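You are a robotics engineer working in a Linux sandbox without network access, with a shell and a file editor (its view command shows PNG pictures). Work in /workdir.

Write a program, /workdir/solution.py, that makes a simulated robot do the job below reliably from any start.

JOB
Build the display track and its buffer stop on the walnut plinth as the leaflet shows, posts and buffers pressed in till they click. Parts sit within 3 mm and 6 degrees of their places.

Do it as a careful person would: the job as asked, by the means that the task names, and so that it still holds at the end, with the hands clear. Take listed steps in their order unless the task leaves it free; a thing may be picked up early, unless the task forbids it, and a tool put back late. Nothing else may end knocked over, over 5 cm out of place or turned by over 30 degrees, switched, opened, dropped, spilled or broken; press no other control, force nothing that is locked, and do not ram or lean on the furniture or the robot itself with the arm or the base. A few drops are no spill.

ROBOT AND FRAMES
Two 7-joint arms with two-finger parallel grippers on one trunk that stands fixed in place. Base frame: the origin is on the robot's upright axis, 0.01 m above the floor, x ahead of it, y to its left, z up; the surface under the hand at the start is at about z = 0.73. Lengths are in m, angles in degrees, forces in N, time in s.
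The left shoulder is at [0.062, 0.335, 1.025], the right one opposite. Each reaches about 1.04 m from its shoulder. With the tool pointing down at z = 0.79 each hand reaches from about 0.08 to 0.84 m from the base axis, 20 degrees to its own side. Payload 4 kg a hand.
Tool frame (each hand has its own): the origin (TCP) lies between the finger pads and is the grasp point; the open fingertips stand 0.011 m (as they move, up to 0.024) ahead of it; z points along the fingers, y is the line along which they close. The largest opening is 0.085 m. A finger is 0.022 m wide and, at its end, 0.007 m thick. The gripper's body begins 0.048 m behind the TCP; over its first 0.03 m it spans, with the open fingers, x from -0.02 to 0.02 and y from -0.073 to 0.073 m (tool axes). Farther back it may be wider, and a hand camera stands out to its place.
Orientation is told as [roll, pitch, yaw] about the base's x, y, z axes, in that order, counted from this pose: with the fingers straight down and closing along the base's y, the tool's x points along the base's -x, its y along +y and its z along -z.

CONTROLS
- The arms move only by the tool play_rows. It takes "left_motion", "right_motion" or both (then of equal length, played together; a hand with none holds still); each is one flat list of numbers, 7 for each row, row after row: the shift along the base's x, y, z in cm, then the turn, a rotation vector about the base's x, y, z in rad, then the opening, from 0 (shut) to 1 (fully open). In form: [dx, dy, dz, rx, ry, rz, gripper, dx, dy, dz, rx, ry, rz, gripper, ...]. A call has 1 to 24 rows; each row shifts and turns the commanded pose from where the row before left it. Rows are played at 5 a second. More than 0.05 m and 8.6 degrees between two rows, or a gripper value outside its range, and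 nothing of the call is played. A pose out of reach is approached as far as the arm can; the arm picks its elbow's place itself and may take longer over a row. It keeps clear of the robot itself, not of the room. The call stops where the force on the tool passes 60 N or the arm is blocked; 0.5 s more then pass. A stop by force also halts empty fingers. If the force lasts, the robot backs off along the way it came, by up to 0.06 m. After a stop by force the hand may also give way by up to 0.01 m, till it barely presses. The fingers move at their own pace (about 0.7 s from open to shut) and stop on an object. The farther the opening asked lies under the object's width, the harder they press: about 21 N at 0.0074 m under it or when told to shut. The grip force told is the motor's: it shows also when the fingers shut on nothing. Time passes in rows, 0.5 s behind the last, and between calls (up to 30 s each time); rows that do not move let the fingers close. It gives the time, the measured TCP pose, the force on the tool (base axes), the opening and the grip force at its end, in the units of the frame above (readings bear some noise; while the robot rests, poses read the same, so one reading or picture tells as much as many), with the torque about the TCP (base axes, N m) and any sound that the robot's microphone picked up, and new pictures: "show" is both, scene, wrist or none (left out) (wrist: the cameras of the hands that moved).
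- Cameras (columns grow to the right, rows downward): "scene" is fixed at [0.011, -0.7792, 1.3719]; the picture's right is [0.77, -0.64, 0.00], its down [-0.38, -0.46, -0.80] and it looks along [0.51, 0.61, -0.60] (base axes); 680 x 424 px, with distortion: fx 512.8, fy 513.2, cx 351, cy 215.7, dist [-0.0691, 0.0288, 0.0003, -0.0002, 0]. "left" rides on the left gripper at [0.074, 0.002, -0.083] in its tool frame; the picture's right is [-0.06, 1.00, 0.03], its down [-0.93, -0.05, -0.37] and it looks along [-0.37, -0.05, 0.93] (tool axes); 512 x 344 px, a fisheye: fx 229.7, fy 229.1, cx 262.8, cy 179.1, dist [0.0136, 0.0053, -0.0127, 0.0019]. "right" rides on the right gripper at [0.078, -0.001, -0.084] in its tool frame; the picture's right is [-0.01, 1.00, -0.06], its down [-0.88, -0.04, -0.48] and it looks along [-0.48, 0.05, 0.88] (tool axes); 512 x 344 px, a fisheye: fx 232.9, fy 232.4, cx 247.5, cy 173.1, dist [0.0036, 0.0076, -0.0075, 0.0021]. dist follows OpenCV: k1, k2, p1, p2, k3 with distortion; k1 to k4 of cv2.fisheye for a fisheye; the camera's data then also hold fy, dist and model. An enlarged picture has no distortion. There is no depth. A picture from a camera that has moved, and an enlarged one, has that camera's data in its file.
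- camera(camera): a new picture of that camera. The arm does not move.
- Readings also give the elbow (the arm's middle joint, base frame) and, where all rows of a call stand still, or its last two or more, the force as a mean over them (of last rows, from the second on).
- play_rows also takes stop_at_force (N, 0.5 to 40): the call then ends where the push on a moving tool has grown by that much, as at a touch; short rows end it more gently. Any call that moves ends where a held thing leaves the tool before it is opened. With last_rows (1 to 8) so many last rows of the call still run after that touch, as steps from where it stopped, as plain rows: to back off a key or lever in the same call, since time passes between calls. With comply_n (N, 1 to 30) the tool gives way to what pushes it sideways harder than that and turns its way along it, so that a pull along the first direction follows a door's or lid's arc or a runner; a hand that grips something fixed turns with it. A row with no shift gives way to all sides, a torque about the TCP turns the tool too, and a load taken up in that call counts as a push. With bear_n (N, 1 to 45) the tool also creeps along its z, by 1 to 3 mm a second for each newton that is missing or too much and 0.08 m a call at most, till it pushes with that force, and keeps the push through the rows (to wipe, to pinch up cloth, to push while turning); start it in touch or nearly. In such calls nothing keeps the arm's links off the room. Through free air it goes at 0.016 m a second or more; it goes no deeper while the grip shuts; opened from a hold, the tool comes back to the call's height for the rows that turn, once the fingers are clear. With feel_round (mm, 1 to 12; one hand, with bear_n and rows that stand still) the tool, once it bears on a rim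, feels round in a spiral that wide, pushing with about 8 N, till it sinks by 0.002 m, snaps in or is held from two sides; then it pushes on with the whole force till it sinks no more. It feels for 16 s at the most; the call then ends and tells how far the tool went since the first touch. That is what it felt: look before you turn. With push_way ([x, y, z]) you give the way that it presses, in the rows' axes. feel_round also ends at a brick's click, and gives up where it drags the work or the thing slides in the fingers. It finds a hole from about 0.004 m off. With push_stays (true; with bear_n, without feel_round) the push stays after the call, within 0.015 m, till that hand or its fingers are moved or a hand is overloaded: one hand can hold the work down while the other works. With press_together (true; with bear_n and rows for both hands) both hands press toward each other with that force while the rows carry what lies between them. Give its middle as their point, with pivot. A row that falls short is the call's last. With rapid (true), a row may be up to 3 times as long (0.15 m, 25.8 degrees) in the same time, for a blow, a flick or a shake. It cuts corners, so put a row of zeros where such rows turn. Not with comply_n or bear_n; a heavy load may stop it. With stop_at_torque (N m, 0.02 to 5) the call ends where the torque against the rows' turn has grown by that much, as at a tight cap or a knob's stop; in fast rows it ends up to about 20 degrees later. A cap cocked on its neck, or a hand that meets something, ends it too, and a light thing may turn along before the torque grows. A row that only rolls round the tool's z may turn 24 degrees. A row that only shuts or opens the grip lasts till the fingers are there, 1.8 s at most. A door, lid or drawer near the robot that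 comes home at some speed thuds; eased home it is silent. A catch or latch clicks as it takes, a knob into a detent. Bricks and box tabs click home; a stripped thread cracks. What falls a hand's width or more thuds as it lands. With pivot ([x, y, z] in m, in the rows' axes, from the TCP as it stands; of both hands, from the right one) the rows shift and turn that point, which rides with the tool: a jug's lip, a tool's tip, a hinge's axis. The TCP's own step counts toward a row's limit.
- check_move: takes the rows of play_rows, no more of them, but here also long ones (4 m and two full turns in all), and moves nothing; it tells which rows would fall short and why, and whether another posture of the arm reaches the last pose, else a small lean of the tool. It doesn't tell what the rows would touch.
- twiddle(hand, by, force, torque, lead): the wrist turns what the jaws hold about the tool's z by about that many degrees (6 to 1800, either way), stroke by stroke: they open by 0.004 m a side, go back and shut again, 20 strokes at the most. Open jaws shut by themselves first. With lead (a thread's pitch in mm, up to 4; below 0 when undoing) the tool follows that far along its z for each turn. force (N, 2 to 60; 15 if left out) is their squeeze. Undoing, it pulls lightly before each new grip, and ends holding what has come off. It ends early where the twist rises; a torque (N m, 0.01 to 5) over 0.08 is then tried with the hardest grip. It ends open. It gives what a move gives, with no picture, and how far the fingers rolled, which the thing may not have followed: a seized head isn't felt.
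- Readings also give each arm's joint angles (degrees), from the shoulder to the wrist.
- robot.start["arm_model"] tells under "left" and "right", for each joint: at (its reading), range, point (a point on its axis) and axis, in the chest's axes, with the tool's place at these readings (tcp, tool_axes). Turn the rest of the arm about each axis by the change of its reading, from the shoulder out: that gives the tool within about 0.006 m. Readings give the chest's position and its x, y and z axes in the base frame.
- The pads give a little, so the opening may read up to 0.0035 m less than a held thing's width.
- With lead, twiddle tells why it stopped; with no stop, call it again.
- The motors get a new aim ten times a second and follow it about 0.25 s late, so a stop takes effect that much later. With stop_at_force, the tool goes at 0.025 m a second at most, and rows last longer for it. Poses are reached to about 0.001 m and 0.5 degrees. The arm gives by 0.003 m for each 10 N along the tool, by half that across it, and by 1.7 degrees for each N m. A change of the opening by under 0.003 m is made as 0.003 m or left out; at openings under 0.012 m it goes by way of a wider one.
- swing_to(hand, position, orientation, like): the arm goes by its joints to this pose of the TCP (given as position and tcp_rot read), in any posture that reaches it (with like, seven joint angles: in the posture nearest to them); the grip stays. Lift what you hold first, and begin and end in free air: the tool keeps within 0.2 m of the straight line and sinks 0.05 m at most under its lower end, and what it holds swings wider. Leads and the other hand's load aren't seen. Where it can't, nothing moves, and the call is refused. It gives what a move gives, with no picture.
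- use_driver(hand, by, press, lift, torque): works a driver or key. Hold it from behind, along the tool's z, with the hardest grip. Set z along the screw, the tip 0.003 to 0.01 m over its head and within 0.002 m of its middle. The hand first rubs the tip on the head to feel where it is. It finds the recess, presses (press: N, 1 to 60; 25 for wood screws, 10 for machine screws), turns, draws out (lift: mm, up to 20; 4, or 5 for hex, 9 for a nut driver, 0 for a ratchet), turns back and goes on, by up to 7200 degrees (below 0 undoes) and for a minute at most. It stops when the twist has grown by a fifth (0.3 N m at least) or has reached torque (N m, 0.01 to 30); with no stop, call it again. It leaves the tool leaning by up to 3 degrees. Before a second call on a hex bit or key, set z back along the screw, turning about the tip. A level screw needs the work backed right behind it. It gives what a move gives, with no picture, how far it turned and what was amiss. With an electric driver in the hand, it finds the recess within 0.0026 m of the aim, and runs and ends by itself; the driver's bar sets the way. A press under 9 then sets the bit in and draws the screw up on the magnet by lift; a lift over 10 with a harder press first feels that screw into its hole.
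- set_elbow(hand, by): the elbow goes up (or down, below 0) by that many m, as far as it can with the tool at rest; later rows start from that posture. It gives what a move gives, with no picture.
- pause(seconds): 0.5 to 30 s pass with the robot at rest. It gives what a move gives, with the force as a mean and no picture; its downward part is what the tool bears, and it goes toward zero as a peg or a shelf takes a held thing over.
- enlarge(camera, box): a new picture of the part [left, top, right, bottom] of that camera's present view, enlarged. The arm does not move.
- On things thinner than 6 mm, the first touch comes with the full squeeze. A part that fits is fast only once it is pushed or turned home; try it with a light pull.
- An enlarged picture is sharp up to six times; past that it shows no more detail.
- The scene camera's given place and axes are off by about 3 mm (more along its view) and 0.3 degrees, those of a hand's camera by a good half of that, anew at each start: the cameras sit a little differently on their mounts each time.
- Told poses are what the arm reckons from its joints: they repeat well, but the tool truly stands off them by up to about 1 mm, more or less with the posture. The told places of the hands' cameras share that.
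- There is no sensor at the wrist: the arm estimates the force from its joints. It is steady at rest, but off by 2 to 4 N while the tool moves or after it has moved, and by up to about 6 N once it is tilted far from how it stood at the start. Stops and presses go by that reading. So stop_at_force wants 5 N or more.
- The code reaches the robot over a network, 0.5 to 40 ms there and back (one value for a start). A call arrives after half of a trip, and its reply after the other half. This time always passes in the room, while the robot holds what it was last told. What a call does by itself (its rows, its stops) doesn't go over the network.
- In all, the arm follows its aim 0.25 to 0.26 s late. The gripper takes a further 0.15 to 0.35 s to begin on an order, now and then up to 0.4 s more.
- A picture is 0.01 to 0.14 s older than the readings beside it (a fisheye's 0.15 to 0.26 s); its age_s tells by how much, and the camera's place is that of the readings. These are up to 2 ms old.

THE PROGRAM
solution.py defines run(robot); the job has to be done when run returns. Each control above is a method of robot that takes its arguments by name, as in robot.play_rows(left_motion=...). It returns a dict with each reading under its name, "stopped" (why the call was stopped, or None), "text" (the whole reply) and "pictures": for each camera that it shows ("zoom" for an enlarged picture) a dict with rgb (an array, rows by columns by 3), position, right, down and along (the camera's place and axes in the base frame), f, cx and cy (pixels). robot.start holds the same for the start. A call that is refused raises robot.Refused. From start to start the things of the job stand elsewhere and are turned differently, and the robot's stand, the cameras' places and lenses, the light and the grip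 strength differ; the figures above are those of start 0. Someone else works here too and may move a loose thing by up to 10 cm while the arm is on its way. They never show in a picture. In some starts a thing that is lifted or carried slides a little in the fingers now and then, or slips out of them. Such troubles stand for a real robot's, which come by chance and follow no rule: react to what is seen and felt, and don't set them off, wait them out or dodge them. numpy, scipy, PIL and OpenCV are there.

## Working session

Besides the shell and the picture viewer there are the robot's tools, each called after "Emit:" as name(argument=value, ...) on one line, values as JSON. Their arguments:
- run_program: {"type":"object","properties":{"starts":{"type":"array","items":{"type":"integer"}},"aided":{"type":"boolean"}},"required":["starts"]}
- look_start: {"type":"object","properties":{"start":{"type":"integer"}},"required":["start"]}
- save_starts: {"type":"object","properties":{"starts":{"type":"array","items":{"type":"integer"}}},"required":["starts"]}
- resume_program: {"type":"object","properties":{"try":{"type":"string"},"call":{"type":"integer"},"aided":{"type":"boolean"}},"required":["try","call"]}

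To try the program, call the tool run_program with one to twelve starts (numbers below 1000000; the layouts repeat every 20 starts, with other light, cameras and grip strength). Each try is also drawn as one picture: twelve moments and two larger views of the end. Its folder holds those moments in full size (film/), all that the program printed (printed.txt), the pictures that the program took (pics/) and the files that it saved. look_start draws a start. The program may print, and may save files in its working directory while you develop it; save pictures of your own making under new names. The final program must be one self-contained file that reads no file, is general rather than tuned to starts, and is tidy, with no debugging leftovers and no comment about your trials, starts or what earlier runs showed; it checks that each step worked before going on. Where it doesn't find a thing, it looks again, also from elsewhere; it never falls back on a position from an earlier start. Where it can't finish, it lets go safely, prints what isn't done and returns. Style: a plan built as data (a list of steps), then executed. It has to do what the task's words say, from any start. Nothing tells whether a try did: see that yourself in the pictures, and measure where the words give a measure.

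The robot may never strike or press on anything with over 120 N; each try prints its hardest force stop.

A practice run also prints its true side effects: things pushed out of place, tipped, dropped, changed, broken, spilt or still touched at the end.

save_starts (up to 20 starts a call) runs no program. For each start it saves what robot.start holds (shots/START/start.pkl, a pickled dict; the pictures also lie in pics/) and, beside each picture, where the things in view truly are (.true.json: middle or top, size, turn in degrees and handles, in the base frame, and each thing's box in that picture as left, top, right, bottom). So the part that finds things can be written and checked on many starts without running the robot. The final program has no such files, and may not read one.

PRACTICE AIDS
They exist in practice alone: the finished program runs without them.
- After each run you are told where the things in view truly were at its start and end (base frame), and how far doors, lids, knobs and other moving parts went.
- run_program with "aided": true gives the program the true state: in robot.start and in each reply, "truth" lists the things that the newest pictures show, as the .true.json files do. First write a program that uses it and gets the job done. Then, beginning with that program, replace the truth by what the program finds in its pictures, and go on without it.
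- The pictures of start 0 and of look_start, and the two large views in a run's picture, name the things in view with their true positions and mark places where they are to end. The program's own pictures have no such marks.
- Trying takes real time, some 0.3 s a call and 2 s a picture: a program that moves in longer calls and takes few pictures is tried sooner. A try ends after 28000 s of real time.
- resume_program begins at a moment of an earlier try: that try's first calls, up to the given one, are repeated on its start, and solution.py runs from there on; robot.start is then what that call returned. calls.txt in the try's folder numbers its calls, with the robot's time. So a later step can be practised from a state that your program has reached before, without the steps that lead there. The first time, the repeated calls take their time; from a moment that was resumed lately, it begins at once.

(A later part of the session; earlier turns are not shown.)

```bash
cd /workdir && wc -l src/*.py && cat mk.sh res.sh && cat src/70_builder.py
```

```text
   110 src/00_head.py
   255 src/10_shapes.py
   130 src/15_kit.py
   277 src/20_vision.py
   226 src/30_arm.py
   150 src/40_bench.py
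   318 src/50_planner.py
   257 src/60_search.py
   212 src/65_scout.py
   482 src/70_builder.py
  2417 total
#!/bin/sh
cd /workdir; cat src/*.py dev/trace.py dev/e6.py "$@" > solution.py; python3 -c "import solution"
#!/bin/sh
# res.sh RUNDIR STATE NSTEPS [extra python before]
cat > /tmp/res.py <<X
def run(robot):
    B,steps=resumed(robot,'$1',$2)
    try:
        ${4:-pass}
        for s in steps[:$3]: B.complete(s)
        B.retire()
    except Exception as e: note(traceback.format_exc()); print("CRASH",repr(e)[:200])
    pickle.dump(LOG,open('seen.pkl','wb'))
X
/workdir/mk.sh /tmp/res.py
# --------------------------------------------------------------------------
# Handling parts
# --------------------------------------------------------------------------

def refit(thing, views, doubts, others=(), axes=np.eye(3)):
    """The thing, expected about there, fitted with ever wider doubts until it sits well on its edges; or None."""
    best, bar = None, FAIR_FIT
    for doubt in doubts:
        seen, score = fit(thing, views, doubt, others, axes)
        if score > bar:
            best, bar = seen, score
        if bar > CLEAR_FIT:
            break
        bar += 0.05
    return best


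class Handler(Scout):
    """Picks parts up, passes them from hand to hand and sets them down."""

    def approach(self, hold, tool):
        """Brings the hold's arm to its stand-off from the tool pose, with the other one out of the way; gives the arm."""
        self.park(self.other(hold.arm))
        hold.arm.set_jaws(hold.opening)
        self.travel(hold.arm, backed(tool))
        return hold.arm

    def close_on(self, arm, tool, width, doubt=3.5 * MM):
        """Reaches to the pose from its stand-off and shuts the jaws on something of that width."""
        opening = arm.jaws
        arm.move(backed(tool, 30 * MM), rest=1)
        arm.nudge(tool, stop_at_force=8, rest=0)
        if apart(arm.pose, tool)[0] < 3 * MM:
            arm.set_jaws(0)
            if abs(arm.width - width) < doubt:
                return
        arm.snags.append(tool)
        self.let_go(arm, opening)
        raise Setback("the fingers did not get hold of the part")

    def let_go(self, arm, opening):
        arm.load = arm.dropped = None
        arm.set_jaws(opening)
        arm.move(backed(arm.aim), stride=12 * MM)

    def pick(self, part, hold):
        """Lifts the part; tells whether it did, or only found it shifted."""
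        arm = self.approach(hold, hold.tool(part.pose))
        view = arm.look(around(part.corners, 8 * MM))
        seen = refit(part, [view], [spread(np.array([2, 2, 1]), 1.5), spread(5, 6)], self.bench.things(but=part))
        if seen is None:
            self.bench.lose(part)
            return False
        shift, degrees = apart(part.pose, seen.pose)
        part.pose = seen.pose
        if shift > 4 * MM or degrees > 6:
            return False
        self.close_on(arm, hold.tool(part.pose), hold.grasp.width)
        self.bench.loose.remove(part)
        arm.load = part.at(inverse(arm.pose) @ part.pose @ hold.spin)
        arm.move(shifted(arm.aim, 12 * MM * Z), shifted(arm.aim, STAND_OFF * Z), stride=10 * MM, rest=0)
        return True

    def see_load(self, arm, views=()):
        """Measures how the load sits between the pads."""
        views = views or [arm.look(around(arm.carried(arm.pose)[0].corners, 8 * MM))]
        pose, doubt = arm.pose, spread if KINDS[arm.load.kind].round else sliding
        part = refit(arm.carried(pose)[0], views, [doubt(1, 2), doubt(4, 5), doubt(6, 15)],
                     self.bench.things(), pose[:3, [2, 0, 1]])
        if part is None:
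            arm.play([np.zeros(6)])
            raise Setback(f"the {arm.load.kind} sits askew in the fingers")
        arm.load = part.at(inverse(pose) @ part.pose)

    def hand_over(self, transfer):
        giver, taker, grasp = transfer.pick.arm, transfer.put.arm, transfer.put.grasp
        taker.set_jaws(grasp.width + 16 * MM)
        self.travel(giver, transfer.meeting @ inverse(giver.load.pose))
        self.travel(taker, backed(transfer.meeting @ grasp.tool))
        self.see_load(giver)
        part = giver.carried(giver.pose)[0]
        part = refit(part, [taker.look(part.corners)], [spread(1.5, 1.5)], giver.body(giver.pose, giver.width)) or part
        self.close_on(taker, part.pose @ grasp.tool, grasp.width)
        taker.load = part.at(inverse(taker.pose) @ part.pose)
        self.let_go(giver, giver.width + 12 * MM)
        self.park(giver)

    def set_down(self, arm, pose):
        """Lowers the load to about that pose, until it touches the table, and lets go."""
        tool = pose @ inverse(arm.load.pose)
        self.travel(arm, shifted(tool, STAND_OFF * Z))
        arm.nudge(shifted(tool, -10 * MM * Z), stride=3 * MM, stop_at_force=6, rest=0)
        self.bench.lose(arm.carried(arm.pose)[0])
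        self.let_go(arm, arm.width + 14 * MM)

    def unload(self, arm):
        """Sets the load down at a free spot, whichever way up it is held."""
        part, room, options = arm.carried(arm.pose)[0], self.bench.room(), []
        for (rank, spot), yaw in itertools.product(enumerate(self.bench.free_spots(part)), range(-150, 181, 30)):
            shift = spot - np.r_[part.middle[:2], part.corners[:, 2].min()]
            tool = shifted(turned(arm.pose, Z, yaw, part.middle), shift)
            if room.gap(arm, shifted(tool, 8 * MM * Z), arm.width + 14 * MM, arm.load) > 2 * MM:
                options.append((20 * rank + 0.1 * abs(yaw) + strain(arm, [tool, backed(tool)]), tool @ arm.load.pose))
        self.park(self.other(arm))
        self.set_down(arm, *cheapest(options, f"there is no room for the {part.kind}"))

    def poke(self, point):
        """Touches a point from above with the shut fingertips of one of the arms; gives that arm."""
        arm, tool = plan_poke(self.arms, self.bench.room(), point)
        self.park(self.other(arm))
        arm.set_jaws(0)
        self.travel(arm, shifted(tool, 25 * MM * Z))
        arm.nudge(shifted(tool, 15 * MM * Z), rest=1)
        arm.move(shifted(arm.aim, -30 * MM * Z), stride=2 * MM, stop_at_force=6, rest=0)
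        if abs(step_between(tool, arm.pose)[2]) > 5 * MM:
            arm.move(shifted(arm.aim, STAND_OFF * Z))
            raise Setback("the fingertips did not meet the part")
        return arm

    def pin(self, part, shift):
        """Slides a flat part along with the fingertips on its top."""
        skin = apply(part.pose, part.shape.skin(2 * MM))
        aside = np.linalg.norm((skin - part.middle - 4 * MM * unit(shift))[:, :2], axis=1)
        arm = self.poke(skin[np.argmax(skin[:, 2] - 0.5 * aside)])
        arm.move(shifted(arm.aim, -1.5 * MM * Z), shifted(arm.aim, shift - 1.5 * MM * Z), stride=4 * MM, stop_at_force=18)
        arm.move(shifted(arm.aim, STAND_OFF * Z))

    def scoop(self, part, shift):
        """Slides a round part along between the jaws."""
        hold, tool = plan_scoop(self.bench, self.arms, part)
        arm = self.approach(hold, tool)
        self.close_on(arm, tool, 0.7 * hold.grasp.width, 0.5 * hold.grasp.width)
        arm.move(shifted(arm.aim, shift + MM * Z), stride=6 * MM, stop_at_force=12)
        self.let_go(arm, hold.opening)

    def drag(self, part):
        """Slides a part that cannot be taken properly into the open."""
        try:
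            (self.scoop if KINDS[part.kind].round else self.pin)(part, plan_drag(self.bench, part))
        finally:
            self.bench.lose(part)

    def fetch(self, kind, seat, helpers):
        """Gets a part into a hand, held so that it can go into the seat; gives that hold."""
        bench = self.bench
        for _ in range(6):
            parts = self.find_parts(kind)
            strays = [part for part in parts if bench.plinth.distance(part.corners - 15 * MM * Z).min() < 0]
            parts = strays[:1] or parts
            transfer = plan_transfer(bench, self.arms, parts, seat, helpers)
            plan_note(transfer, parts, seat)
            if transfer is None:
                self.drag(parts[0])
            elif self.pick(transfer.part, transfer.pick):
                if transfer.meeting is not None:
                    self.hand_over(transfer)
                if transfer.stopover is None:
                    return transfer.put
                self.see_load(transfer.put.arm)
                self.set_down(transfer.put.arm, transfer.stopover @ transfer.put.spin)
        raise Setback(f"no {kind} could be taken the right way")

    def free_hands(self):
        """Brings both hands up and empties them."""
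        for arm in self.arms:
            with suppress(Setback):
                arm.play([np.zeros(6)])
            if arm.dropped:
                self.bench.lose(arm.dropped)
                arm.dropped = None
                arm.set_jaws(arm.width + 12 * MM)
            if self.room_for(arm).gap(arm, arm.pose, arm.width, arm.load) < 15 * MM:
                arm.move(shifted(arm.aim, STAND_OFF * Z), stride=10 * MM)
        for arm in self.arms:
            if arm.load:
                self.unload(arm)


# --------------------------------------------------------------------------
# Building
# --------------------------------------------------------------------------

TRIES = 6
TOLERANCE = 2.3 * MM
WIGGLES = (0, 1.3 * MM, 2.4 * MM)
FIRM = 40


class Insertion:
    """An arm's load on its way into a step's seat. Lengths count along that way, short of the seat."""

    def __init__(self, bench, step, hold):
        self.bench, self.step, self.arm, self.spin = bench, step, hold.arm, hold.spin
        self.depth = step.depth * MM * bench.scale

    @property
    def way(self):
        return self.bench.way(self.step)

    @property
    def short(self):
        return step_between(self.arm.pose, self.tool(0))[:3] @ self.way

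    def tool(self, short):
        return shifted(self.bench.seat(self.step) @ self.spin @ inverse(self.arm.load.pose), -short * self.way)

    def line_up(self):
        for short in self.depth + np.array([4, 2]) * MM:
            self.arm.nudge(self.tool(short), self.bench.seated(self.step, short).place, rest=1)
            note("lined", short * 1000, step_between(self.tool(0) @ self.arm.load.pose, self.arm.pose @ self.arm.load.pose) * 1000)

    def go_to(self, short, stride, **options):
        self.arm.move(shifted(self.arm.aim, (self.short - short) * self.way), stride=stride, rest=0, **options)
        note("missing", self.short * 1000)

    def wiggle(self, radius, lean):
        """Leans that far along the way and spirals across it, so that the load finds its seat.

        A part that is half in already is only moved from side to side.
        """
        way, sideways, roundness = self.way, self.bench.plinth.pose[:3, 1], self.short > self.depth / 2
        base, centre = shifted(self.arm.aim, lean * way), self.arm.carried(self.arm.pose)[0].place
        poses = []
        for share in np.linspace(0, 1, 23):
            offset = np.cos(17 * share) * sideways + roundness * np.sin(17 * share) * np.cross(way, sideways)
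            twist = 0.4 * roundness * radius / MM * np.sin(10 * share)
            poses.append(shifted(turned(base, way, twist, centre), radius * np.sqrt(share) * offset))
        if radius:
            self.arm.move(*poses, base, rest=0)


class Builder(Handler):
    """Does the leaflet's steps."""

    def clicked(self):
        return any(arm.clicks for arm in self.arms)

    def is_fast(self, step):
        """Whether the step's part has just clicked home or holds others, so that it is not to be taken out again."""
        return step.clicks and self.clicked() or any(later.into is step and later.name in self.bench.built for later in PLAN)

    def watch(self, arm, step):
        """Measures the work round the step's seat; gives the picture, which shows the arm's load too."""
        bench, other = self.bench, self.other(arm)
        seated = bench.seated(step)
        corners = np.vstack([thing.corners for thing in (seated, *arm.carried(arm.pose))])
        view = arm.look(np.vstack([around(corners, 12 * MM), around(seated.place, (42 if step.into else 65) * MM)]))
        screens = bench.loose + other.body(other.pose, other.width) + (arm.carried(arm.pose) or [seated, bench.part(step.name)])
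        work = refit(bench.work(but=step.name), [view], [sliding(2, 0.7), sliding(6, 2)], screens)
        if work:
            bench.plinth.pose = work.pose
        host = step.into and refit(bench.part(step.into.name), [view], [spread(0.7, 0.7) if work else spread(2.5, 2)],
                                   screens + bench.parts(but=step.into.name))
        if host:
            bench.mount(step.into.name, host)
        elif not work:
            raise Setback("the plinth is no longer where it was")
        return view

    def take_aim(self, arm, step, from_aside=False):
        """Measures the seat and the load; with the other hand's camera too, where one view is not enough."""
        views = [self.watch(arm, step)]
        if from_aside:
            with suppress(Setback):
                views.append(self.look_from_aside(arm))
        self.see_load(arm, views)

    def lower(self, insertion):
        """Lowers the load into its seat, firmly if it has to click; tells whether it went in."""
        arm, step = insertion.arm, insertion.step
        for radius in WIGGLES:
            insertion.wiggle(radius, 2 * MM)
            insertion.go_to(-4 * MM, 2 * MM, stop_at_force=7)
            if step.clicks and not self.clicked():
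                bear({arm: -Z}, FIRM, arm.pose[:3, 3])
                if not self.clicked():
                    self.take_aim(arm, step, from_aside=True)
            if self.clicked() or insertion.short < (1.5 + step.leeway) * MM:
                return True
        return False

    def helpers(self, step, obstacles=()):
        """The arm that has to hold against the step's push, if any does, with its tool pose."""
        if not step.brace:
            return {}
        bench, way = self.bench, self.bench.way(step)
        arm = max(self.arms, key=lambda arm: arm.side * way[1])
        return {arm: plan_brace(arm, bench.room(extra=obstacles), bench.seated(step, -step.brace * MM * bench.scale).place, way)}

    def brace(self, insertion):
        """Sets the other hand's fingertips just behind the seat, where the step needs that."""
        for helper, tool in self.helpers(insertion.step, insertion.arm.body(insertion.tool(0), insertion.arm.width)).items():
            helper.set_jaws(0)
            self.travel(helper, shifted(backed(tool, 20 * MM), 8 * MM * insertion.way))
            helper.move(shifted(tool, 8 * MM * insertion.way), stride=10 * MM)
            helper.nudge(shifted(tool, 0.5 * MM * insertion.way), stride=2 * MM, stop_at_force=8, rest=0)

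    def push_in(self, insertion):
        """Sticks a buffer's peg into its hole and pushes it home against the other hand; tells whether it went in."""
        arm, helper = insertion.arm, self.other(insertion.arm)
        for radius, enough in zip(WIGGLES, (2.3 * MM, 1.3 * MM, 0.5 * MM)):
            insertion.wiggle(0.75 * radius, MM)
            insertion.go_to(insertion.short - 2 * MM if radius else 4 * MM, MM, stop_at_force=6)
            self.take_aim(arm, insertion.step)
            note("peg in", (insertion.depth - insertion.short) * 1000)
            home = insertion.short < 2 * MM
            if insertion.short < insertion.depth - enough and not self.clicked():
                bear({helper: -insertion.way, arm: insertion.way}, FIRM, self.bench.seated(insertion.step).place)
            if home or self.clicked():
                return True
        return False

    def insert(self, step, hold):
        """Brings the load into its seat and lets go. One that slips on its way in may well be in."""
        arm, helper, insertion = hold.arm, self.other(hold.arm), Insertion(self.bench, step, hold)
        enter = self.push_in if step.brace else self.lower
        self.travel(arm, shifted(insertion.tool(insertion.depth + 7 * MM), 18 * MM * Z))
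        self.take_aim(arm, step)
        arm.clicks = helper.clicks = 0
        for retry in range(3):
            arm.move(insertion.tool(insertion.depth + 7 * MM), stride=10 * MM)
            self.take_aim(arm, step, from_aside=retry > 0 or step.clicks)
            self.brace(insertion)
            insertion.line_up()
            try:
                entered = enter(insertion)
            except Setback as setback:
                note("caught", setback)
                entered = self.clicked() or not (step.brace and arm.load)
            if step.brace:
                aside = shifted(helper.aim, 15 * MM * insertion.way)
                helper.move(aside, backed(aside), stride=8 * MM, rest=0)
            if entered:
                self.bench.mount(step.name, self.bench.seated(step))
                return self.let_go(arm, hold.opening)
            insertion.go_to(insertion.depth + 3 * MM, 5 * MM)
        raise Setback(f"the {step.kind} does not go into its seat")

    def press(self, post, force=FIRM):
        """Presses a post home with the shut fingertips."""
        top = BEAM_OVER_POST if BEAM.name in self.bench.built else POST_TOP
        arm = self.poke(apply(self.bench.part(post.name).pose, top * self.bench.scale))
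        bear({arm: -Z}, force, arm.pose[:3, 3])
        arm.move(shifted(arm.aim, 30 * MM * Z))

    def straddle(self, step, pinch, slack):
        """Brings jaws that are open by that slack round the step's part; gives the arm."""
        bench = self.bench
        hold, = cheapest([(hold.cost + 50 * apart(arm.pose, bench.seat(step))[0], hold) for arm in self.arms for hold in
                          holds(arm, bench.room(), bench.seat(step), grasps(bench.scale, pinch), (slack,), step.kind, EASY_LEAN).values()],
                         f"no hand can reach the {step.kind}")
        arm = self.approach(hold, hold.tool(bench.seat(step)))
        self.watch(arm, step)
        tool = shifted(hold.tool(bench.seat(step)), MM * bench.way(step))
        arm.move(backed(tool, 25 * MM), rest=1)
        if not arm.nudge(tool, stop_at_force=8, rest=0):
            self.let_go(arm, hold.opening)
            raise Setback(f"the fingers do not get round the {step.kind}")
        return arm

    def clamp(self, arm):
        opening = arm.jaws
        arm.set_jaws(0)
        self.let_go(arm, opening)

    def squeeze(self, buffer):
        """Presses a buffer home by shutting the jaws on its head and the back of the beam."""
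        self.clamp(self.straddle(buffer, BUFFER_ENDWISE, 26))

    def rock(self, post, swing):
        """Rocks a post that far within its play, so that the beam's notches drop over it; leaves it upright."""
        arm = self.straddle(post, POST_BY_ITS_BACK, 10)
        sway = (5 * MM + swing) * arm.aim[:3, 1]
        if swing:
            arm.move(*(shifted(arm.aim, side * sway) for side in (1, 1, -1, -1, 1, 1, -1, -1, 0)), stride=3 * MM)
        self.clamp(arm)

    def check(self, step):
        """Looks at the step's part, from more sides if in doubt.

        Gives how far it stands short of its seat, and how far its worst corner is out. A part
        that is not in its seat counts as loose again.
        """
        bench, views, clicked = self.bench, [], step.clicks and self.clicked()
        arm = min(self.arms, key=lambda arm: apart(arm.pose, bench.seat(step))[0])
        near = apart(arm.pose, bench.seat(step))[0] < 0.16 and not step.slides
        for line in [None] * bool(near) + list(SIGHT_LINES[[0, 4]]):
            try:
                if line is not None:
                    arm = self.go_look(bench.seat(step)[:3, 3], 0.85 * line)
                views.append(self.watch(arm, step))
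            except Setback:
                continue
            others = [bench.plinth, *bench.loose, *bench.parts(but=step.name)]
            part, score = best_fit(fit(bench.seated(step, short * MM), views, spread(doubt, doubt), others)
                                   for short in (range(0, 9, 2) if step.leeway and not clicked else [0])
                                   for doubt in ((1, 3) if views[1:] or step.slides or step.leeway else (1,)))
            gaps = bench.seated(step).corners - part.corners
            short = np.mean(gaps @ bench.way(step)) * (step.leeway > 0)
            off = np.linalg.norm(gaps - short * bench.way(step), axis=1).max()
            note("seen", step.name, ps(inverse(bench.seat(step)) @ part.pose), f"short {short * 1000:.1f} off {off * 1000:.1f}")
            if score > FAIR_FIT and off < TOLERANCE + step.leeway * MM:
                slide = apply(inverse(bench.seat(step)), part.place) * X * step.slides
                bench.mount(step.name, part.at(bench.seated(step, short * (not clicked)).pose @ frame(slide)))
                if clicked:
                    return 0, np.abs(gaps @ bench.plinth.pose[:3, 1]).max()
                return short, np.linalg.norm(gaps, axis=1).max()
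        if self.is_fast(step):
            return 0, 0
        if not views:
            raise Setback("the plinth is no longer where it was")
        bench.unmount(step.name, part, score > FAIR_FIT)
        raise Setback(f"the {step.kind} is not in its seat")

    def click_home(self, step):
        """Presses the step's part until it clicks."""
        for _ in range(2):
            if not self.clicked():
                self.check(step)
                (self.squeeze if step.brace else self.press)(step)
        short = 0 if self.clicked() else self.check(step)[0]
        if short > (step.depth - 1) * MM * self.bench.scale:
            self.bench.unmount(step.name, self.bench.part(step.name))
        if short > 0.8 * MM:
            raise Setback(f"the {step.kind} has not clicked home")
        self.bench.mount(step.name, self.bench.seated(step))

    def true_up(self, step):
        """Works the posts until the step's part, a post or the beam, stands square in its seat."""
        short, out = self.check(step)
        for post, swing in zip(2 * POSTS if step is BEAM else [step], np.array([1.5, 1.8, 2.1, 2.4]) * MM):
            if out > swing:
                self.rock(post, swing * (step is BEAM and short > MM))
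                short, out = self.check(step)
        if out > TOLERANCE and not self.is_fast(step):
            self.bench.unmount(step.name, self.bench.part(step.name))
            raise Setback(f"the {step.kind} does not settle")

    def attempt(self, step):
        if step.name not in self.bench.built:
            self.insert(step, self.fetch(step.kind, self.bench.seat(step), self.helpers(step)))
        if step.clicks:
            self.click_home(step)
        if step.strains:
            self.press(step.strains, force=32)
        if step.leeway:
            self.true_up(step.into or step)
        else:
            self.check(step)

    def complete(self, step):
        """Works at a step until it is seen to be done."""
        for retry in range(TRIES):
            try:
                if retry:
                    self.free_hands()
                    self.find_work()
                return self.attempt(step)
            except Setback as setback:
                print(f"{step.name}: {setback}")
        raise Setback(f"{step.name} failed {TRIES} times")

    def retire(self):
        """Lets go of everything safely and takes both hands away from the work."""
        if self.bench:
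            with suppress(Setback):
                self.free_hands()
            for arm in self.arms:
                with suppress(Setback):
                    self.park(arm)


def run(robot):
    builder, to_do = Builder(robot), list(PLAN)
    try:
        builder.survey()
        while to_do:
            builder.complete(to_do[0])
            del to_do[0]
    except Setback as setback:
        print(f"Stopped: {setback}. Not done: {', '.join(step.name for step in to_do)}.")
    builder.retire()
```

```bash
cd /workdir && cat src/00_head.py src/15_kit.py src/30_arm.py
```

```text
"""Builds the display track and its buffer stop on the walnut plinth.

The hand cameras find every part by fitting its edges to enlarged pictures.
PLAN lists the leaflet's steps; each one is fetched, fitted and then checked.
"""
import itertools
from collections import Counter
from contextlib import suppress
from copy import copy
from dataclasses import dataclass, field, replace
from functools import lru_cache, partial

import cv2
import numpy as np
from scipy.linalg import eigvalsh
from scipy.spatial import ConvexHull
from scipy.spatial.distance import cdist
from scipy.spatial.transform import Rotation
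from scipy.stats import qmc

MM = 0.001
HANDS = ("left", "right")
X, Y, Z = np.eye(3)


class Setback(Exception):
    """One attempt at a step did not work; the step may be tried again."""


# --------------------------------------------------------------------------
# Poses: 4 x 4 matrices, lengths in metres, angles in degrees
# --------------------------------------------------------------------------

def frame(place=(0, 0, 0), axes=np.eye(3)):
    pose = np.eye(4)
    pose[:3, :3], pose[:3, 3] = axes, place
    return pose


def turn(axis, degrees):
    return frame(axes=Rotation.from_rotvec(np.radians(degrees) * unit(axis)).as_matrix())


def unit(vector):
    return vector / (np.linalg.norm(vector, axis=-1, keepdims=True) + 1e-12)


def inverse(pose):
    return frame(-pose[:3, :3].T @ pose[:3, 3], pose[:3, :3].T)


def apply(pose, points):
    return points @ pose[:3, :3].T + pose[:3, 3]


def shifted(pose, shift):
    return frame(pose[:3, 3] + shift, pose[:3, :3])


def turned(pose, axis, degrees, about=None):
    """The pose turned about a base-frame axis through a point (its own origin by default)."""
    about = pose[:3, 3] if about is None else about
    return frame(about) @ turn(axis, degrees) @ frame(-about) @ pose


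def stepped(pose, step):
    """The pose after a step: a shift and a rotation vector, both in base axes."""
    return frame(pose[:3, 3] + step[:3], Rotation.from_rotvec(step[3:6]).as_matrix() @ pose[:3, :3])


def step_between(start, end):
    spin = Rotation.from_matrix(end[:3, :3] @ start[:3, :3].T).as_rotvec()
    return np.r_[end[:3, 3] - start[:3, 3], spin]


def apart(a, b):
    """Distance and angle between two poses."""
    step = step_between(a, b)
    return np.linalg.norm(step[:3]), np.degrees(np.linalg.norm(step[3:]))


def angle(a, b):
    return np.degrees(np.arccos(np.clip(unit(a) @ unit(b), -1, 1)))


def heading(vector):
    return np.degrees(np.arctan2(vector[1], vector[0]))


def spread(shift, degrees):
    """Uncertainty of a pose along and about the base axes, from mm and degrees."""
    return np.r_[np.ones(3) * shift * MM, np.ones(3) * np.radians(degrees)]


def sliding(shift, degrees):
    """Uncertainty of a pose that can only slide and turn on a plane across the third axis."""
    return spread(np.array([shift, shift, 0.6]), np.array([0.3, 0.3, degrees]))


def around(points, margin):
    return np.vstack([points + side * margin for side in (X, -X, Y, -Y)])


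def thinned(rows, count):
    return np.asarray(rows)[np.linspace(0, len(rows) - 1, min(count, len(rows))).astype(int)]


FINGERS_DOWN = frame(axes=np.diag([-1.0, 1.0, -1.0]))


# --------------------------------------------------------------------------
# The kit: how each kind of part can lie and be held, and the leaflet's steps
# --------------------------------------------------------------------------

@dataclass(frozen=True, eq=False)
class Pinch:
    """A way to hold a part, in its own frame and in mm: the jaws close along an axis, on one of the spots.

    The fingertips reach past the spot by one of the bites, and the pads' middle lies beside it by one of the offsets.
    """
    axis: np.ndarray
    width: float
    spots: list
    bites: tuple
    offsets: tuple = (0,)


@dataclass(frozen=True, eq=False)
class Kind:
    """A kind of thing, that many mm long. It can rest with any of its ups on top.

    It is the same after each of its spins about its own z, and looks much the same from above after its turns.
    """
    shape: object
    length: float
    ups: list
    spins: tuple
    turns: tuple
    pinches: list = ()

    @property
    def round(self):
        return self.spins is ANY

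    def doubt(self, rise, tilt):
        """How uncertain a first sighting is, along the thing, across it and upward."""
        swing = min(12, 500 / self.length)
        return spread(np.array([3 + self.length / 40, 3.5, rise]), np.array([tilt, min(tilt, swing), swing]))


def along(xs, z):
    return [(x, 0, z) for x in xs]


POST_BY_ITS_BACK = Pinch(Y, 12, [(11.5, 0, 46)], (6, 2))
BUFFER_ENDWISE = Pinch(Z, 26.5, along((0, 6), 4.25), (6, 3))
NONE, HALF, QUARTER, ANY = (tuple(range(0, 360, step)) for step in (360, 180, 90, 30))
KINDS = {
    "plinth": Kind(plinth_shape, 340, [Z], NONE, HALF),
    "holder": Kind(holder_shape, 130, [Z], NONE, QUARTER),
    "post": Kind(post_shape, 75, [Y, -Y, X], NONE, ANY,
                 [Pinch(Y, 12, [(-2, 0, 44), (-4, 0, 14)], (12, 6)),
                  Pinch(X, 48, [(0, 0, 6)], (3,))]),
    "beam": Kind(beam_shape, 132, [Y, -Y, Z, -Z], NONE, HALF,
                 [Pinch(Y, 14, along((0, -14, 14, -28, 28), 0), (8, 4, 0)),
                  Pinch(Z, 22, along((0, -22, 22, -36, 36), 0), (4.5, 2, -1))]),
    "sleeper": Kind(sleeper_shape, 112, [Z, Y, -Y, -Z], HALF, NONE,
                    [Pinch(Y, 16, along((0, 14, 28, 44), 0), (5, 1, -2, -4)),
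                     Pinch(Z, 16, along((0, 16, 46), 0), (5, 2))]),
    "rest": Kind(rest_shape, 120, [Z], HALF, NONE),
    "rail": Kind(rail_shape, 264, [Z, Y, -Y], HALF, NONE,
                 [Pinch(Y, 8, along((0, 22, 44), 0), (5, 1, -2, -5)),
                  Pinch(Z, 18, along((0, 30, 44), 0), (2,))]),
    "lantern": Kind(lantern_shape, 37, [Z, X], ANY, ANY,
                    [Pinch(Y, 14, [(0, 0, 12), (0, 0, 17)], (9, 4.5, 0, -4)),
                     Pinch(Z, 37, along((0, 6), 9.5), (4.5, 2))]),
    "buffer": Kind(buffer_shape, 26, [unit(X + 0.2 * Z), -Z], ANY, ANY,
                   [Pinch(Y, 20, [(0, 0, 14.5)], (6.5, 4.5, 2.5), (0, 5.5, 7)),
                    BUFFER_ENDWISE, Pinch(Y, 15, [(0, 0, -1)], (6, 4))]),
}

# Where the kit's own stands keep parts, in mm.
SLOTS = {
    "post": ("holder", [frame((-28, y, 0)) for y in (-28, 28)]),
    "rail": ("rest", [frame((0, y, 3)) for y in (-19, 19)]),
}

# Colours against the table's, as logarithms: brightness, red to green, green to blue; then their scatter.
TINTS = {
    "table": ((0, 0, 0), (0.2, 0.04, 0.05)),
    "trim": ((0.1, 0.22, 0.25), (0.3, 0.09, 0.11)),
    "plinth": ((-0.3, 0.29, 0.19), (0.35, 0.08, 0.08)),
    "holder": ((0.05, 0.2, 0.32), (0.3, 0.08, 0.09)),
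    "rest": ((0.05, 0.2, 0.3), (0.3, 0.08, 0.09)),
    "sleeper": ((0.15, 0.2, 0.17), (0.3, 0.07, 0.06)),
    "rail": ((-0.5, 0.08, 0.04), (0.28, 0.05, 0.06)),
    "post": ((0.1, 0.12, 0.2), (0.3, 0.06, 0.07)),
    "beam": ((-0.3, 0.7, 0.2), (0.3, 0.17, 0.16)),
    "buffer": ((-0.8, 0.07, 0.04), (0.35, 0.06, 0.07)),
    "lantern": ((-0.5, 0.5, 0.7), (0.45, 0.35, 0.3)),
}


@dataclass(frozen=True, eq=False)
class Step:
    """A part and its seat on the plinth (mm; x points to the buffer stop), entered along way by depth.

    Some parts may be let go with that much leeway, and worked home from there. Some click home,
    some sit in another part, and some are free to slide along their seat. Some are pushed in
    against the other hand, which is that far behind the seat; the post that this strains is
    then pressed down again.
    """
    name: str
    kind: str
    seat: np.ndarray
    way: np.ndarray
    depth: float
    leeway: float = 0
    clicks: bool = False
    into: "Step" = None
    slides: bool = False
    brace: float = 0
    strains: "Step" = None


RAIL_HEIGHT = 19 - POCKET_DEPTH
POSTS = [Step(f"post {n}", "post", frame((134, y, 0)), -Z, 9, 5, clicks=True) for n, y in enumerate((52, -52), 1)]
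BEAM = Step("beam", "beam", frame((124, 0, 59)) @ turn(Z, 90), -Z, 18, 5)
PLAN = [
    *(Step(f"sleeper {n}", "sleeper", frame((x, 0, 8 - POCKET_DEPTH)) @ turn(Z, 90), -Z, POCKET_DEPTH)
      for n, x in enumerate(POCKETS, 1)),
    *(Step(f"rail {n}", "rail", frame((-28.5, y, RAIL_HEIGHT)), -Z, 6, slides=True) for n, y in enumerate((36, -36), 1)),
    *POSTS,
    BEAM,
    *(Step(f"buffer {n}", "buffer", frame((117, y, 59)) @ turn(Y, -90), X, 9, 5,
           clicks=True, into=BEAM, brace=14, strains=POSTS[n - 1]) for n, y in enumerate((30, -30), 1)),
    Step("lantern", "lantern", frame((124, 0, 70)), -Z, 9, into=BEAM),
]


# --------------------------------------------------------------------------
# Arms
# --------------------------------------------------------------------------

FULL_OPENING = 85 * MM
ELBOWS = (-45, -65, -25, -5)
JOINT_SLACK = np.array([5, 5, 5, 9, 5, 4, 7])


class Linkage:
    """An arm's kinematics, for postures with the elbow up and somewhat outward."""

    def __init__(self, model, chest):
        axes, points = unit(np.array(model["axis"])), np.array(model["point"]) + chest
        self.limits = np.array(model["range"])
        self._set_joints(axes, points)
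        links = self.links(-np.array(model["at"]))
        self._set_joints(np.einsum("jab,jb->ja", links[:, :3, :3], axes),
                         np.array([apply(link, point) for link, point in zip(links, points)]))
        self.tool = links[6] @ frame(np.array(model["tcp"]) + chest, np.array(model["tool_axes"]).T)
        self.shoulder = self.points[1]
        self.span = np.linalg.norm(self.points[5] - self.shoulder)

    def _set_joints(self, axes, points):
        self.axes, self.points = axes, points
        self.twists = np.zeros((7, 4, 4))
        self.twists[:, :3, :3] = np.cross(np.eye(3), axes[:, None])
        self.twists[:, :3, 3] = np.cross(points, axes)

    def links(self, joints):
        """How far each link has moved from the straight arm."""
        radians = np.radians(joints)[..., None, None]
        links = np.eye(4) + np.sin(radians) * self.twists + (1 - np.cos(radians)) * (self.twists @ self.twists)
        for j in range(1, 7):
            links[..., j, :, :] = links[..., j - 1, :, :] @ links[..., j, :, :]
        return links

    def wrist(self, pose):
        return apply(pose @ inverse(self.tool), self.points[5])

    def stretch(self, pose):
        return np.linalg.norm(self.wrist(pose) - self.shoulder) / self.span

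    def postures(self, pose):
        """The joint angles, well inside their ranges, that give the pose: none or a few sets."""
        if self.stretch(pose) > 0.995:
            return np.zeros((0, 7))
        wrist, free = self.wrist(pose), [0, 1, 3]
        swing = heading(wrist - self.shoulder) * np.sign(self.axes[0, 2])
        joints = np.array([[swing + 0.4 * elbow, 45, elbow, 80, 0, 0, 0] for elbow in ELBOWS], float)
        for _ in range(12):
            links = self.links(joints)
            points = np.einsum("kjab,jb->kja", links[..., :3, :3], self.points) + links[..., :3, 3]
            miss = wrist - points[:, 5]
            if np.abs(miss).max() < 0.5 * MM:
                break
            axes = np.einsum("kjab,jb->kja", links[..., :3, :3], self.axes)
            rates = np.cross(axes, points[:, 5:6] - points)[:, free]
            change = np.linalg.solve(rates @ rates.transpose(0, 2, 1) + 1e-5 * np.eye(3), rates @ miss[..., None])
            joints[:, free] += np.clip(np.degrees(change[..., 0]), -25, 25)
        basis = np.array([np.cross(self.axes[5], self.axes[4]), self.axes[5], self.axes[4]])
        rest = basis @ links[:, 3, :3, :3].transpose(0, 2, 1) @ pose[:3, :3] @ self.tool[:3, :3].T @ basis.T
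        joints[:, 4:] = Rotation.from_matrix(rest).as_euler("ZYZ", degrees=True)
        joints[:, 6] *= np.sign(self.axes[4] @ self.axes[6])
        inside = (joints > self.limits[:, 0] + JOINT_SLACK) & (joints < self.limits[:, 1] - JOINT_SLACK)
        return joints[inside.all(axis=1) & (np.linalg.norm(miss, axis=1) < 2 * MM)]


class Arm:
    """One arm with its gripper and camera."""

    def __init__(self, robot, hand):
        self.robot, self.hand = robot, hand
        self.side = 1 if hand == "left" else -1
        self.linkage = Linkage(robot.start["arm_model"][hand], np.array(robot.start["chest position"]))
        self.reading = robot.start
        self.aim = self.pose
        self.jaws = min(self.width, FULL_OPENING)
        self.mount = Mount()
        self.lens = robot.start["pictures"][hand]
        self.camera = inverse(self.pose) @ View(self.lens, self.mount, []).told
        self.wrist_shape = wrist_shape(self.camera[:3, 3])
        self.load = None
        self.dropped = None
        self.steady = True
        self.clicks = 0
        self.snags = []

    @property
    def pose(self):
        tilt = Rotation.from_euler("xyz", self.reading[self.hand + "_tcp_rot"], degrees=True)
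        return frame(self.reading[self.hand + "_position"], tilt.as_matrix()) @ FINGERS_DOWN

    @property
    def width(self):
        return self.reading[self.hand + "_gripper_width"]

    @property
    def force(self):
        return np.array(self.reading[self.hand + "_contact_force"])

    @property
    def joints(self):
        return np.array(self.reading[self.hand + "_joint angles"])

    def fingers(self, pose, opening):
        return Thing("fingers", finger_shape(max(0, round(opening / MM))), pose)

    def body(self, pose, opening):
        return [self.fingers(pose, opening), Thing("wrist", self.wrist_shape, pose)]

    def carried(self, pose):
        """The load, which is kept in the tool frame, as it stands with the tool at that pose."""
        return [self.load.at(pose @ self.load.pose)] if self.load else []

    def _rows(self, steps):
        return {self.hand + "_motion": [float(value) for step in steps
                                        for value in (*step[:3] * 100, *step[3:], self.jaws / FULL_OPENING)]}

    def call(self, control, **arguments):
        try:
            reply = getattr(self.robot, control)(**arguments)
        except self.robot.Refused as refusal:
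            raise Setback(f"{control} was refused: {refusal}") from refusal
        self.clicks += any(sound in reply["text"].partition("heard:")[2] for sound in ("snap", "click"))
        return reply

    def play(self, steps, **options):
        """Plays the steps; tells whether they all ran."""
        for first in range(0, len(steps), 24):
            batch = steps[first:first + 24]
            self.reading = self.call("play_rows", **self._rows(batch), **options)
            stopped = self.reading["stopped"]
            self.steady = not (np.any(batch[-2:]) or stopped)
            for step in batch:
                self.aim = self.pose if stopped else stepped(self.aim, step)
            if self.load and (self.width < 3 * MM or "left the tool" in (stopped or "")):
                self.dropped, self.load = self.carried(self.pose)[0], None
                raise Setback(f"the {self.dropped.kind} slipped out of the fingers")
            distance, degrees = apart(self.pose, self.aim)
            if stopped or max(distance / (15 * MM), degrees / 6) > 1 + np.linalg.norm(self.force) / 15:
                self.aim = self.pose
                return False
        return True

    def steps_through(self, poses, stride, twist=8.0):
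        steps = []
        for start, end in zip([self.aim, *poses], poses):
            length, degrees = apart(start, end)
            count = int(max(length / stride, degrees / twist)) + 1
            steps += [step_between(start, end) / count] * count
        return steps

    def move(self, *poses, stride=35 * MM, rest=2, **options):
        return self.play(self.steps_through(poses, stride) + [np.zeros(6)] * rest, **options)

    def nudge(self, goal, about=None, **options):
        """Makes up what the readings say is missing to a near goal, for a point that rides with the tool.

        A small lean is left alone: the wrist would stick and throw the tool off sideways.
        """
        about = goal[:3, 3] if about is None else about
        spin = step_between(self.pose, goal)[3:]
        if angle(self.pose[:3, 2], goal[:3, 2]) < 0.8:
            spin = (spin @ goal[:3, 2]) * goal[:3, 2]
        reached = stepped(self.pose, np.r_[0, 0, 0, spin])
        shift = about - apply(reached @ inverse(goal), about)
        return self.move(stepped(self.aim, np.r_[shift, spin]), **options)

    def can_follow(self, poses):
        poses = thinned(poses, 24)
        steps = [step_between(a, b) for a, b in zip([self.aim, *poses], poses)]
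        return "fall short" not in self.call("check_move", **self._rows(steps))["text"]

    def set_jaws(self, opening):
        opening = float(np.clip(opening, 0, FULL_OPENING))
        if opening != self.jaws:
            self.jaws = opening
            self.play([np.zeros(6)] * (4 + int(abs(opening - self.width) / (25 * MM))))

    def swing(self, pose):
        """Goes to the pose by the joints, into a posture with the elbow up and out."""
        like = {"like": joints.tolist() for joints in self.linkage.postures(pose)[:1]}
        tilt = Rotation.from_matrix((pose @ FINGERS_DOWN)[:3, :3]).as_euler("xyz", degrees=True)
        self.reading = self.call("swing_to", hand=self.hand, position=pose[:3, 3].tolist(), orientation=tilt.tolist(), **like)
        self.aim, self.steady = self.pose if self.reading["stopped"] else pose, False

    def pixels(self, points):
        return lens_project(self.lens, apply(inverse(self.pose @ self.camera @ self.mount.offset), points))

    def look(self, points=None):
        """A picture from this hand once it is at rest: the whole view, or enlarged round the points."""
        if not self.steady:
            self.play([np.zeros(6)] * 2)
        if points is None:
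            picture = self.call("camera", camera=self.hand)["pictures"][self.hand]
        else:
            pixels, size = self.pixels(points), np.array(self.lens["rgb"].shape[1::-1])
            low, high = pixels.min(axis=0), pixels.max(axis=0)
            pad = np.maximum(8, (np.array([88, 40]) - (high - low)) / 2)
            rim = np.array([0.13 * size[0], 0])
            box = np.r_[np.clip(low - pad, rim, size - rim - 40), np.clip(high + pad, rim + 40, size - rim)]
            picture = self.call("enlarge", camera=self.hand, box=[int(edge) for edge in box])["pictures"]["zoom"]
        return View(picture, self.mount, [self.fingers(self.pose, self.width)])


def bear(ways, force, point):
    """From a light touch, each arm presses along its way until there is a click or that force, and eases off again.

    An arm yields sideways under load, so they go by turns and in small steps, and keep the point on its line.
    """
    before = {arm: copy(arm) for arm in ways}

    def gone(arm):
        return apply(arm.pose @ inverse(before[arm].pose), point) - point

    for _, (arm, way) in itertools.product(range(int(force / 2) + 6), ways.items()):
        moved = arm.move(shifted(arm.aim, (2 * MM + gone(arm) @ way) * way - gone(arm)), rest=0)
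        note("bear", gone(arm) * 1000, np.degrees(step_between(before[arm].pose, arm.pose)[3:]))
        if not moved or arm.clicks > before[arm].clicks or (before[arm].force - arm.force) @ way > force:
            break
    eased = {arm: shifted(before[arm].aim, gone(arm) @ way * way) for arm, way in ways.items()}
    for steps_left, arm in itertools.product(range(2 * len(ways), 0, -1), ways):
        arm.move(stepped(arm.aim, step_between(arm.aim, eased[arm]) / steps_left), stride=4 * MM, rest=0)
```

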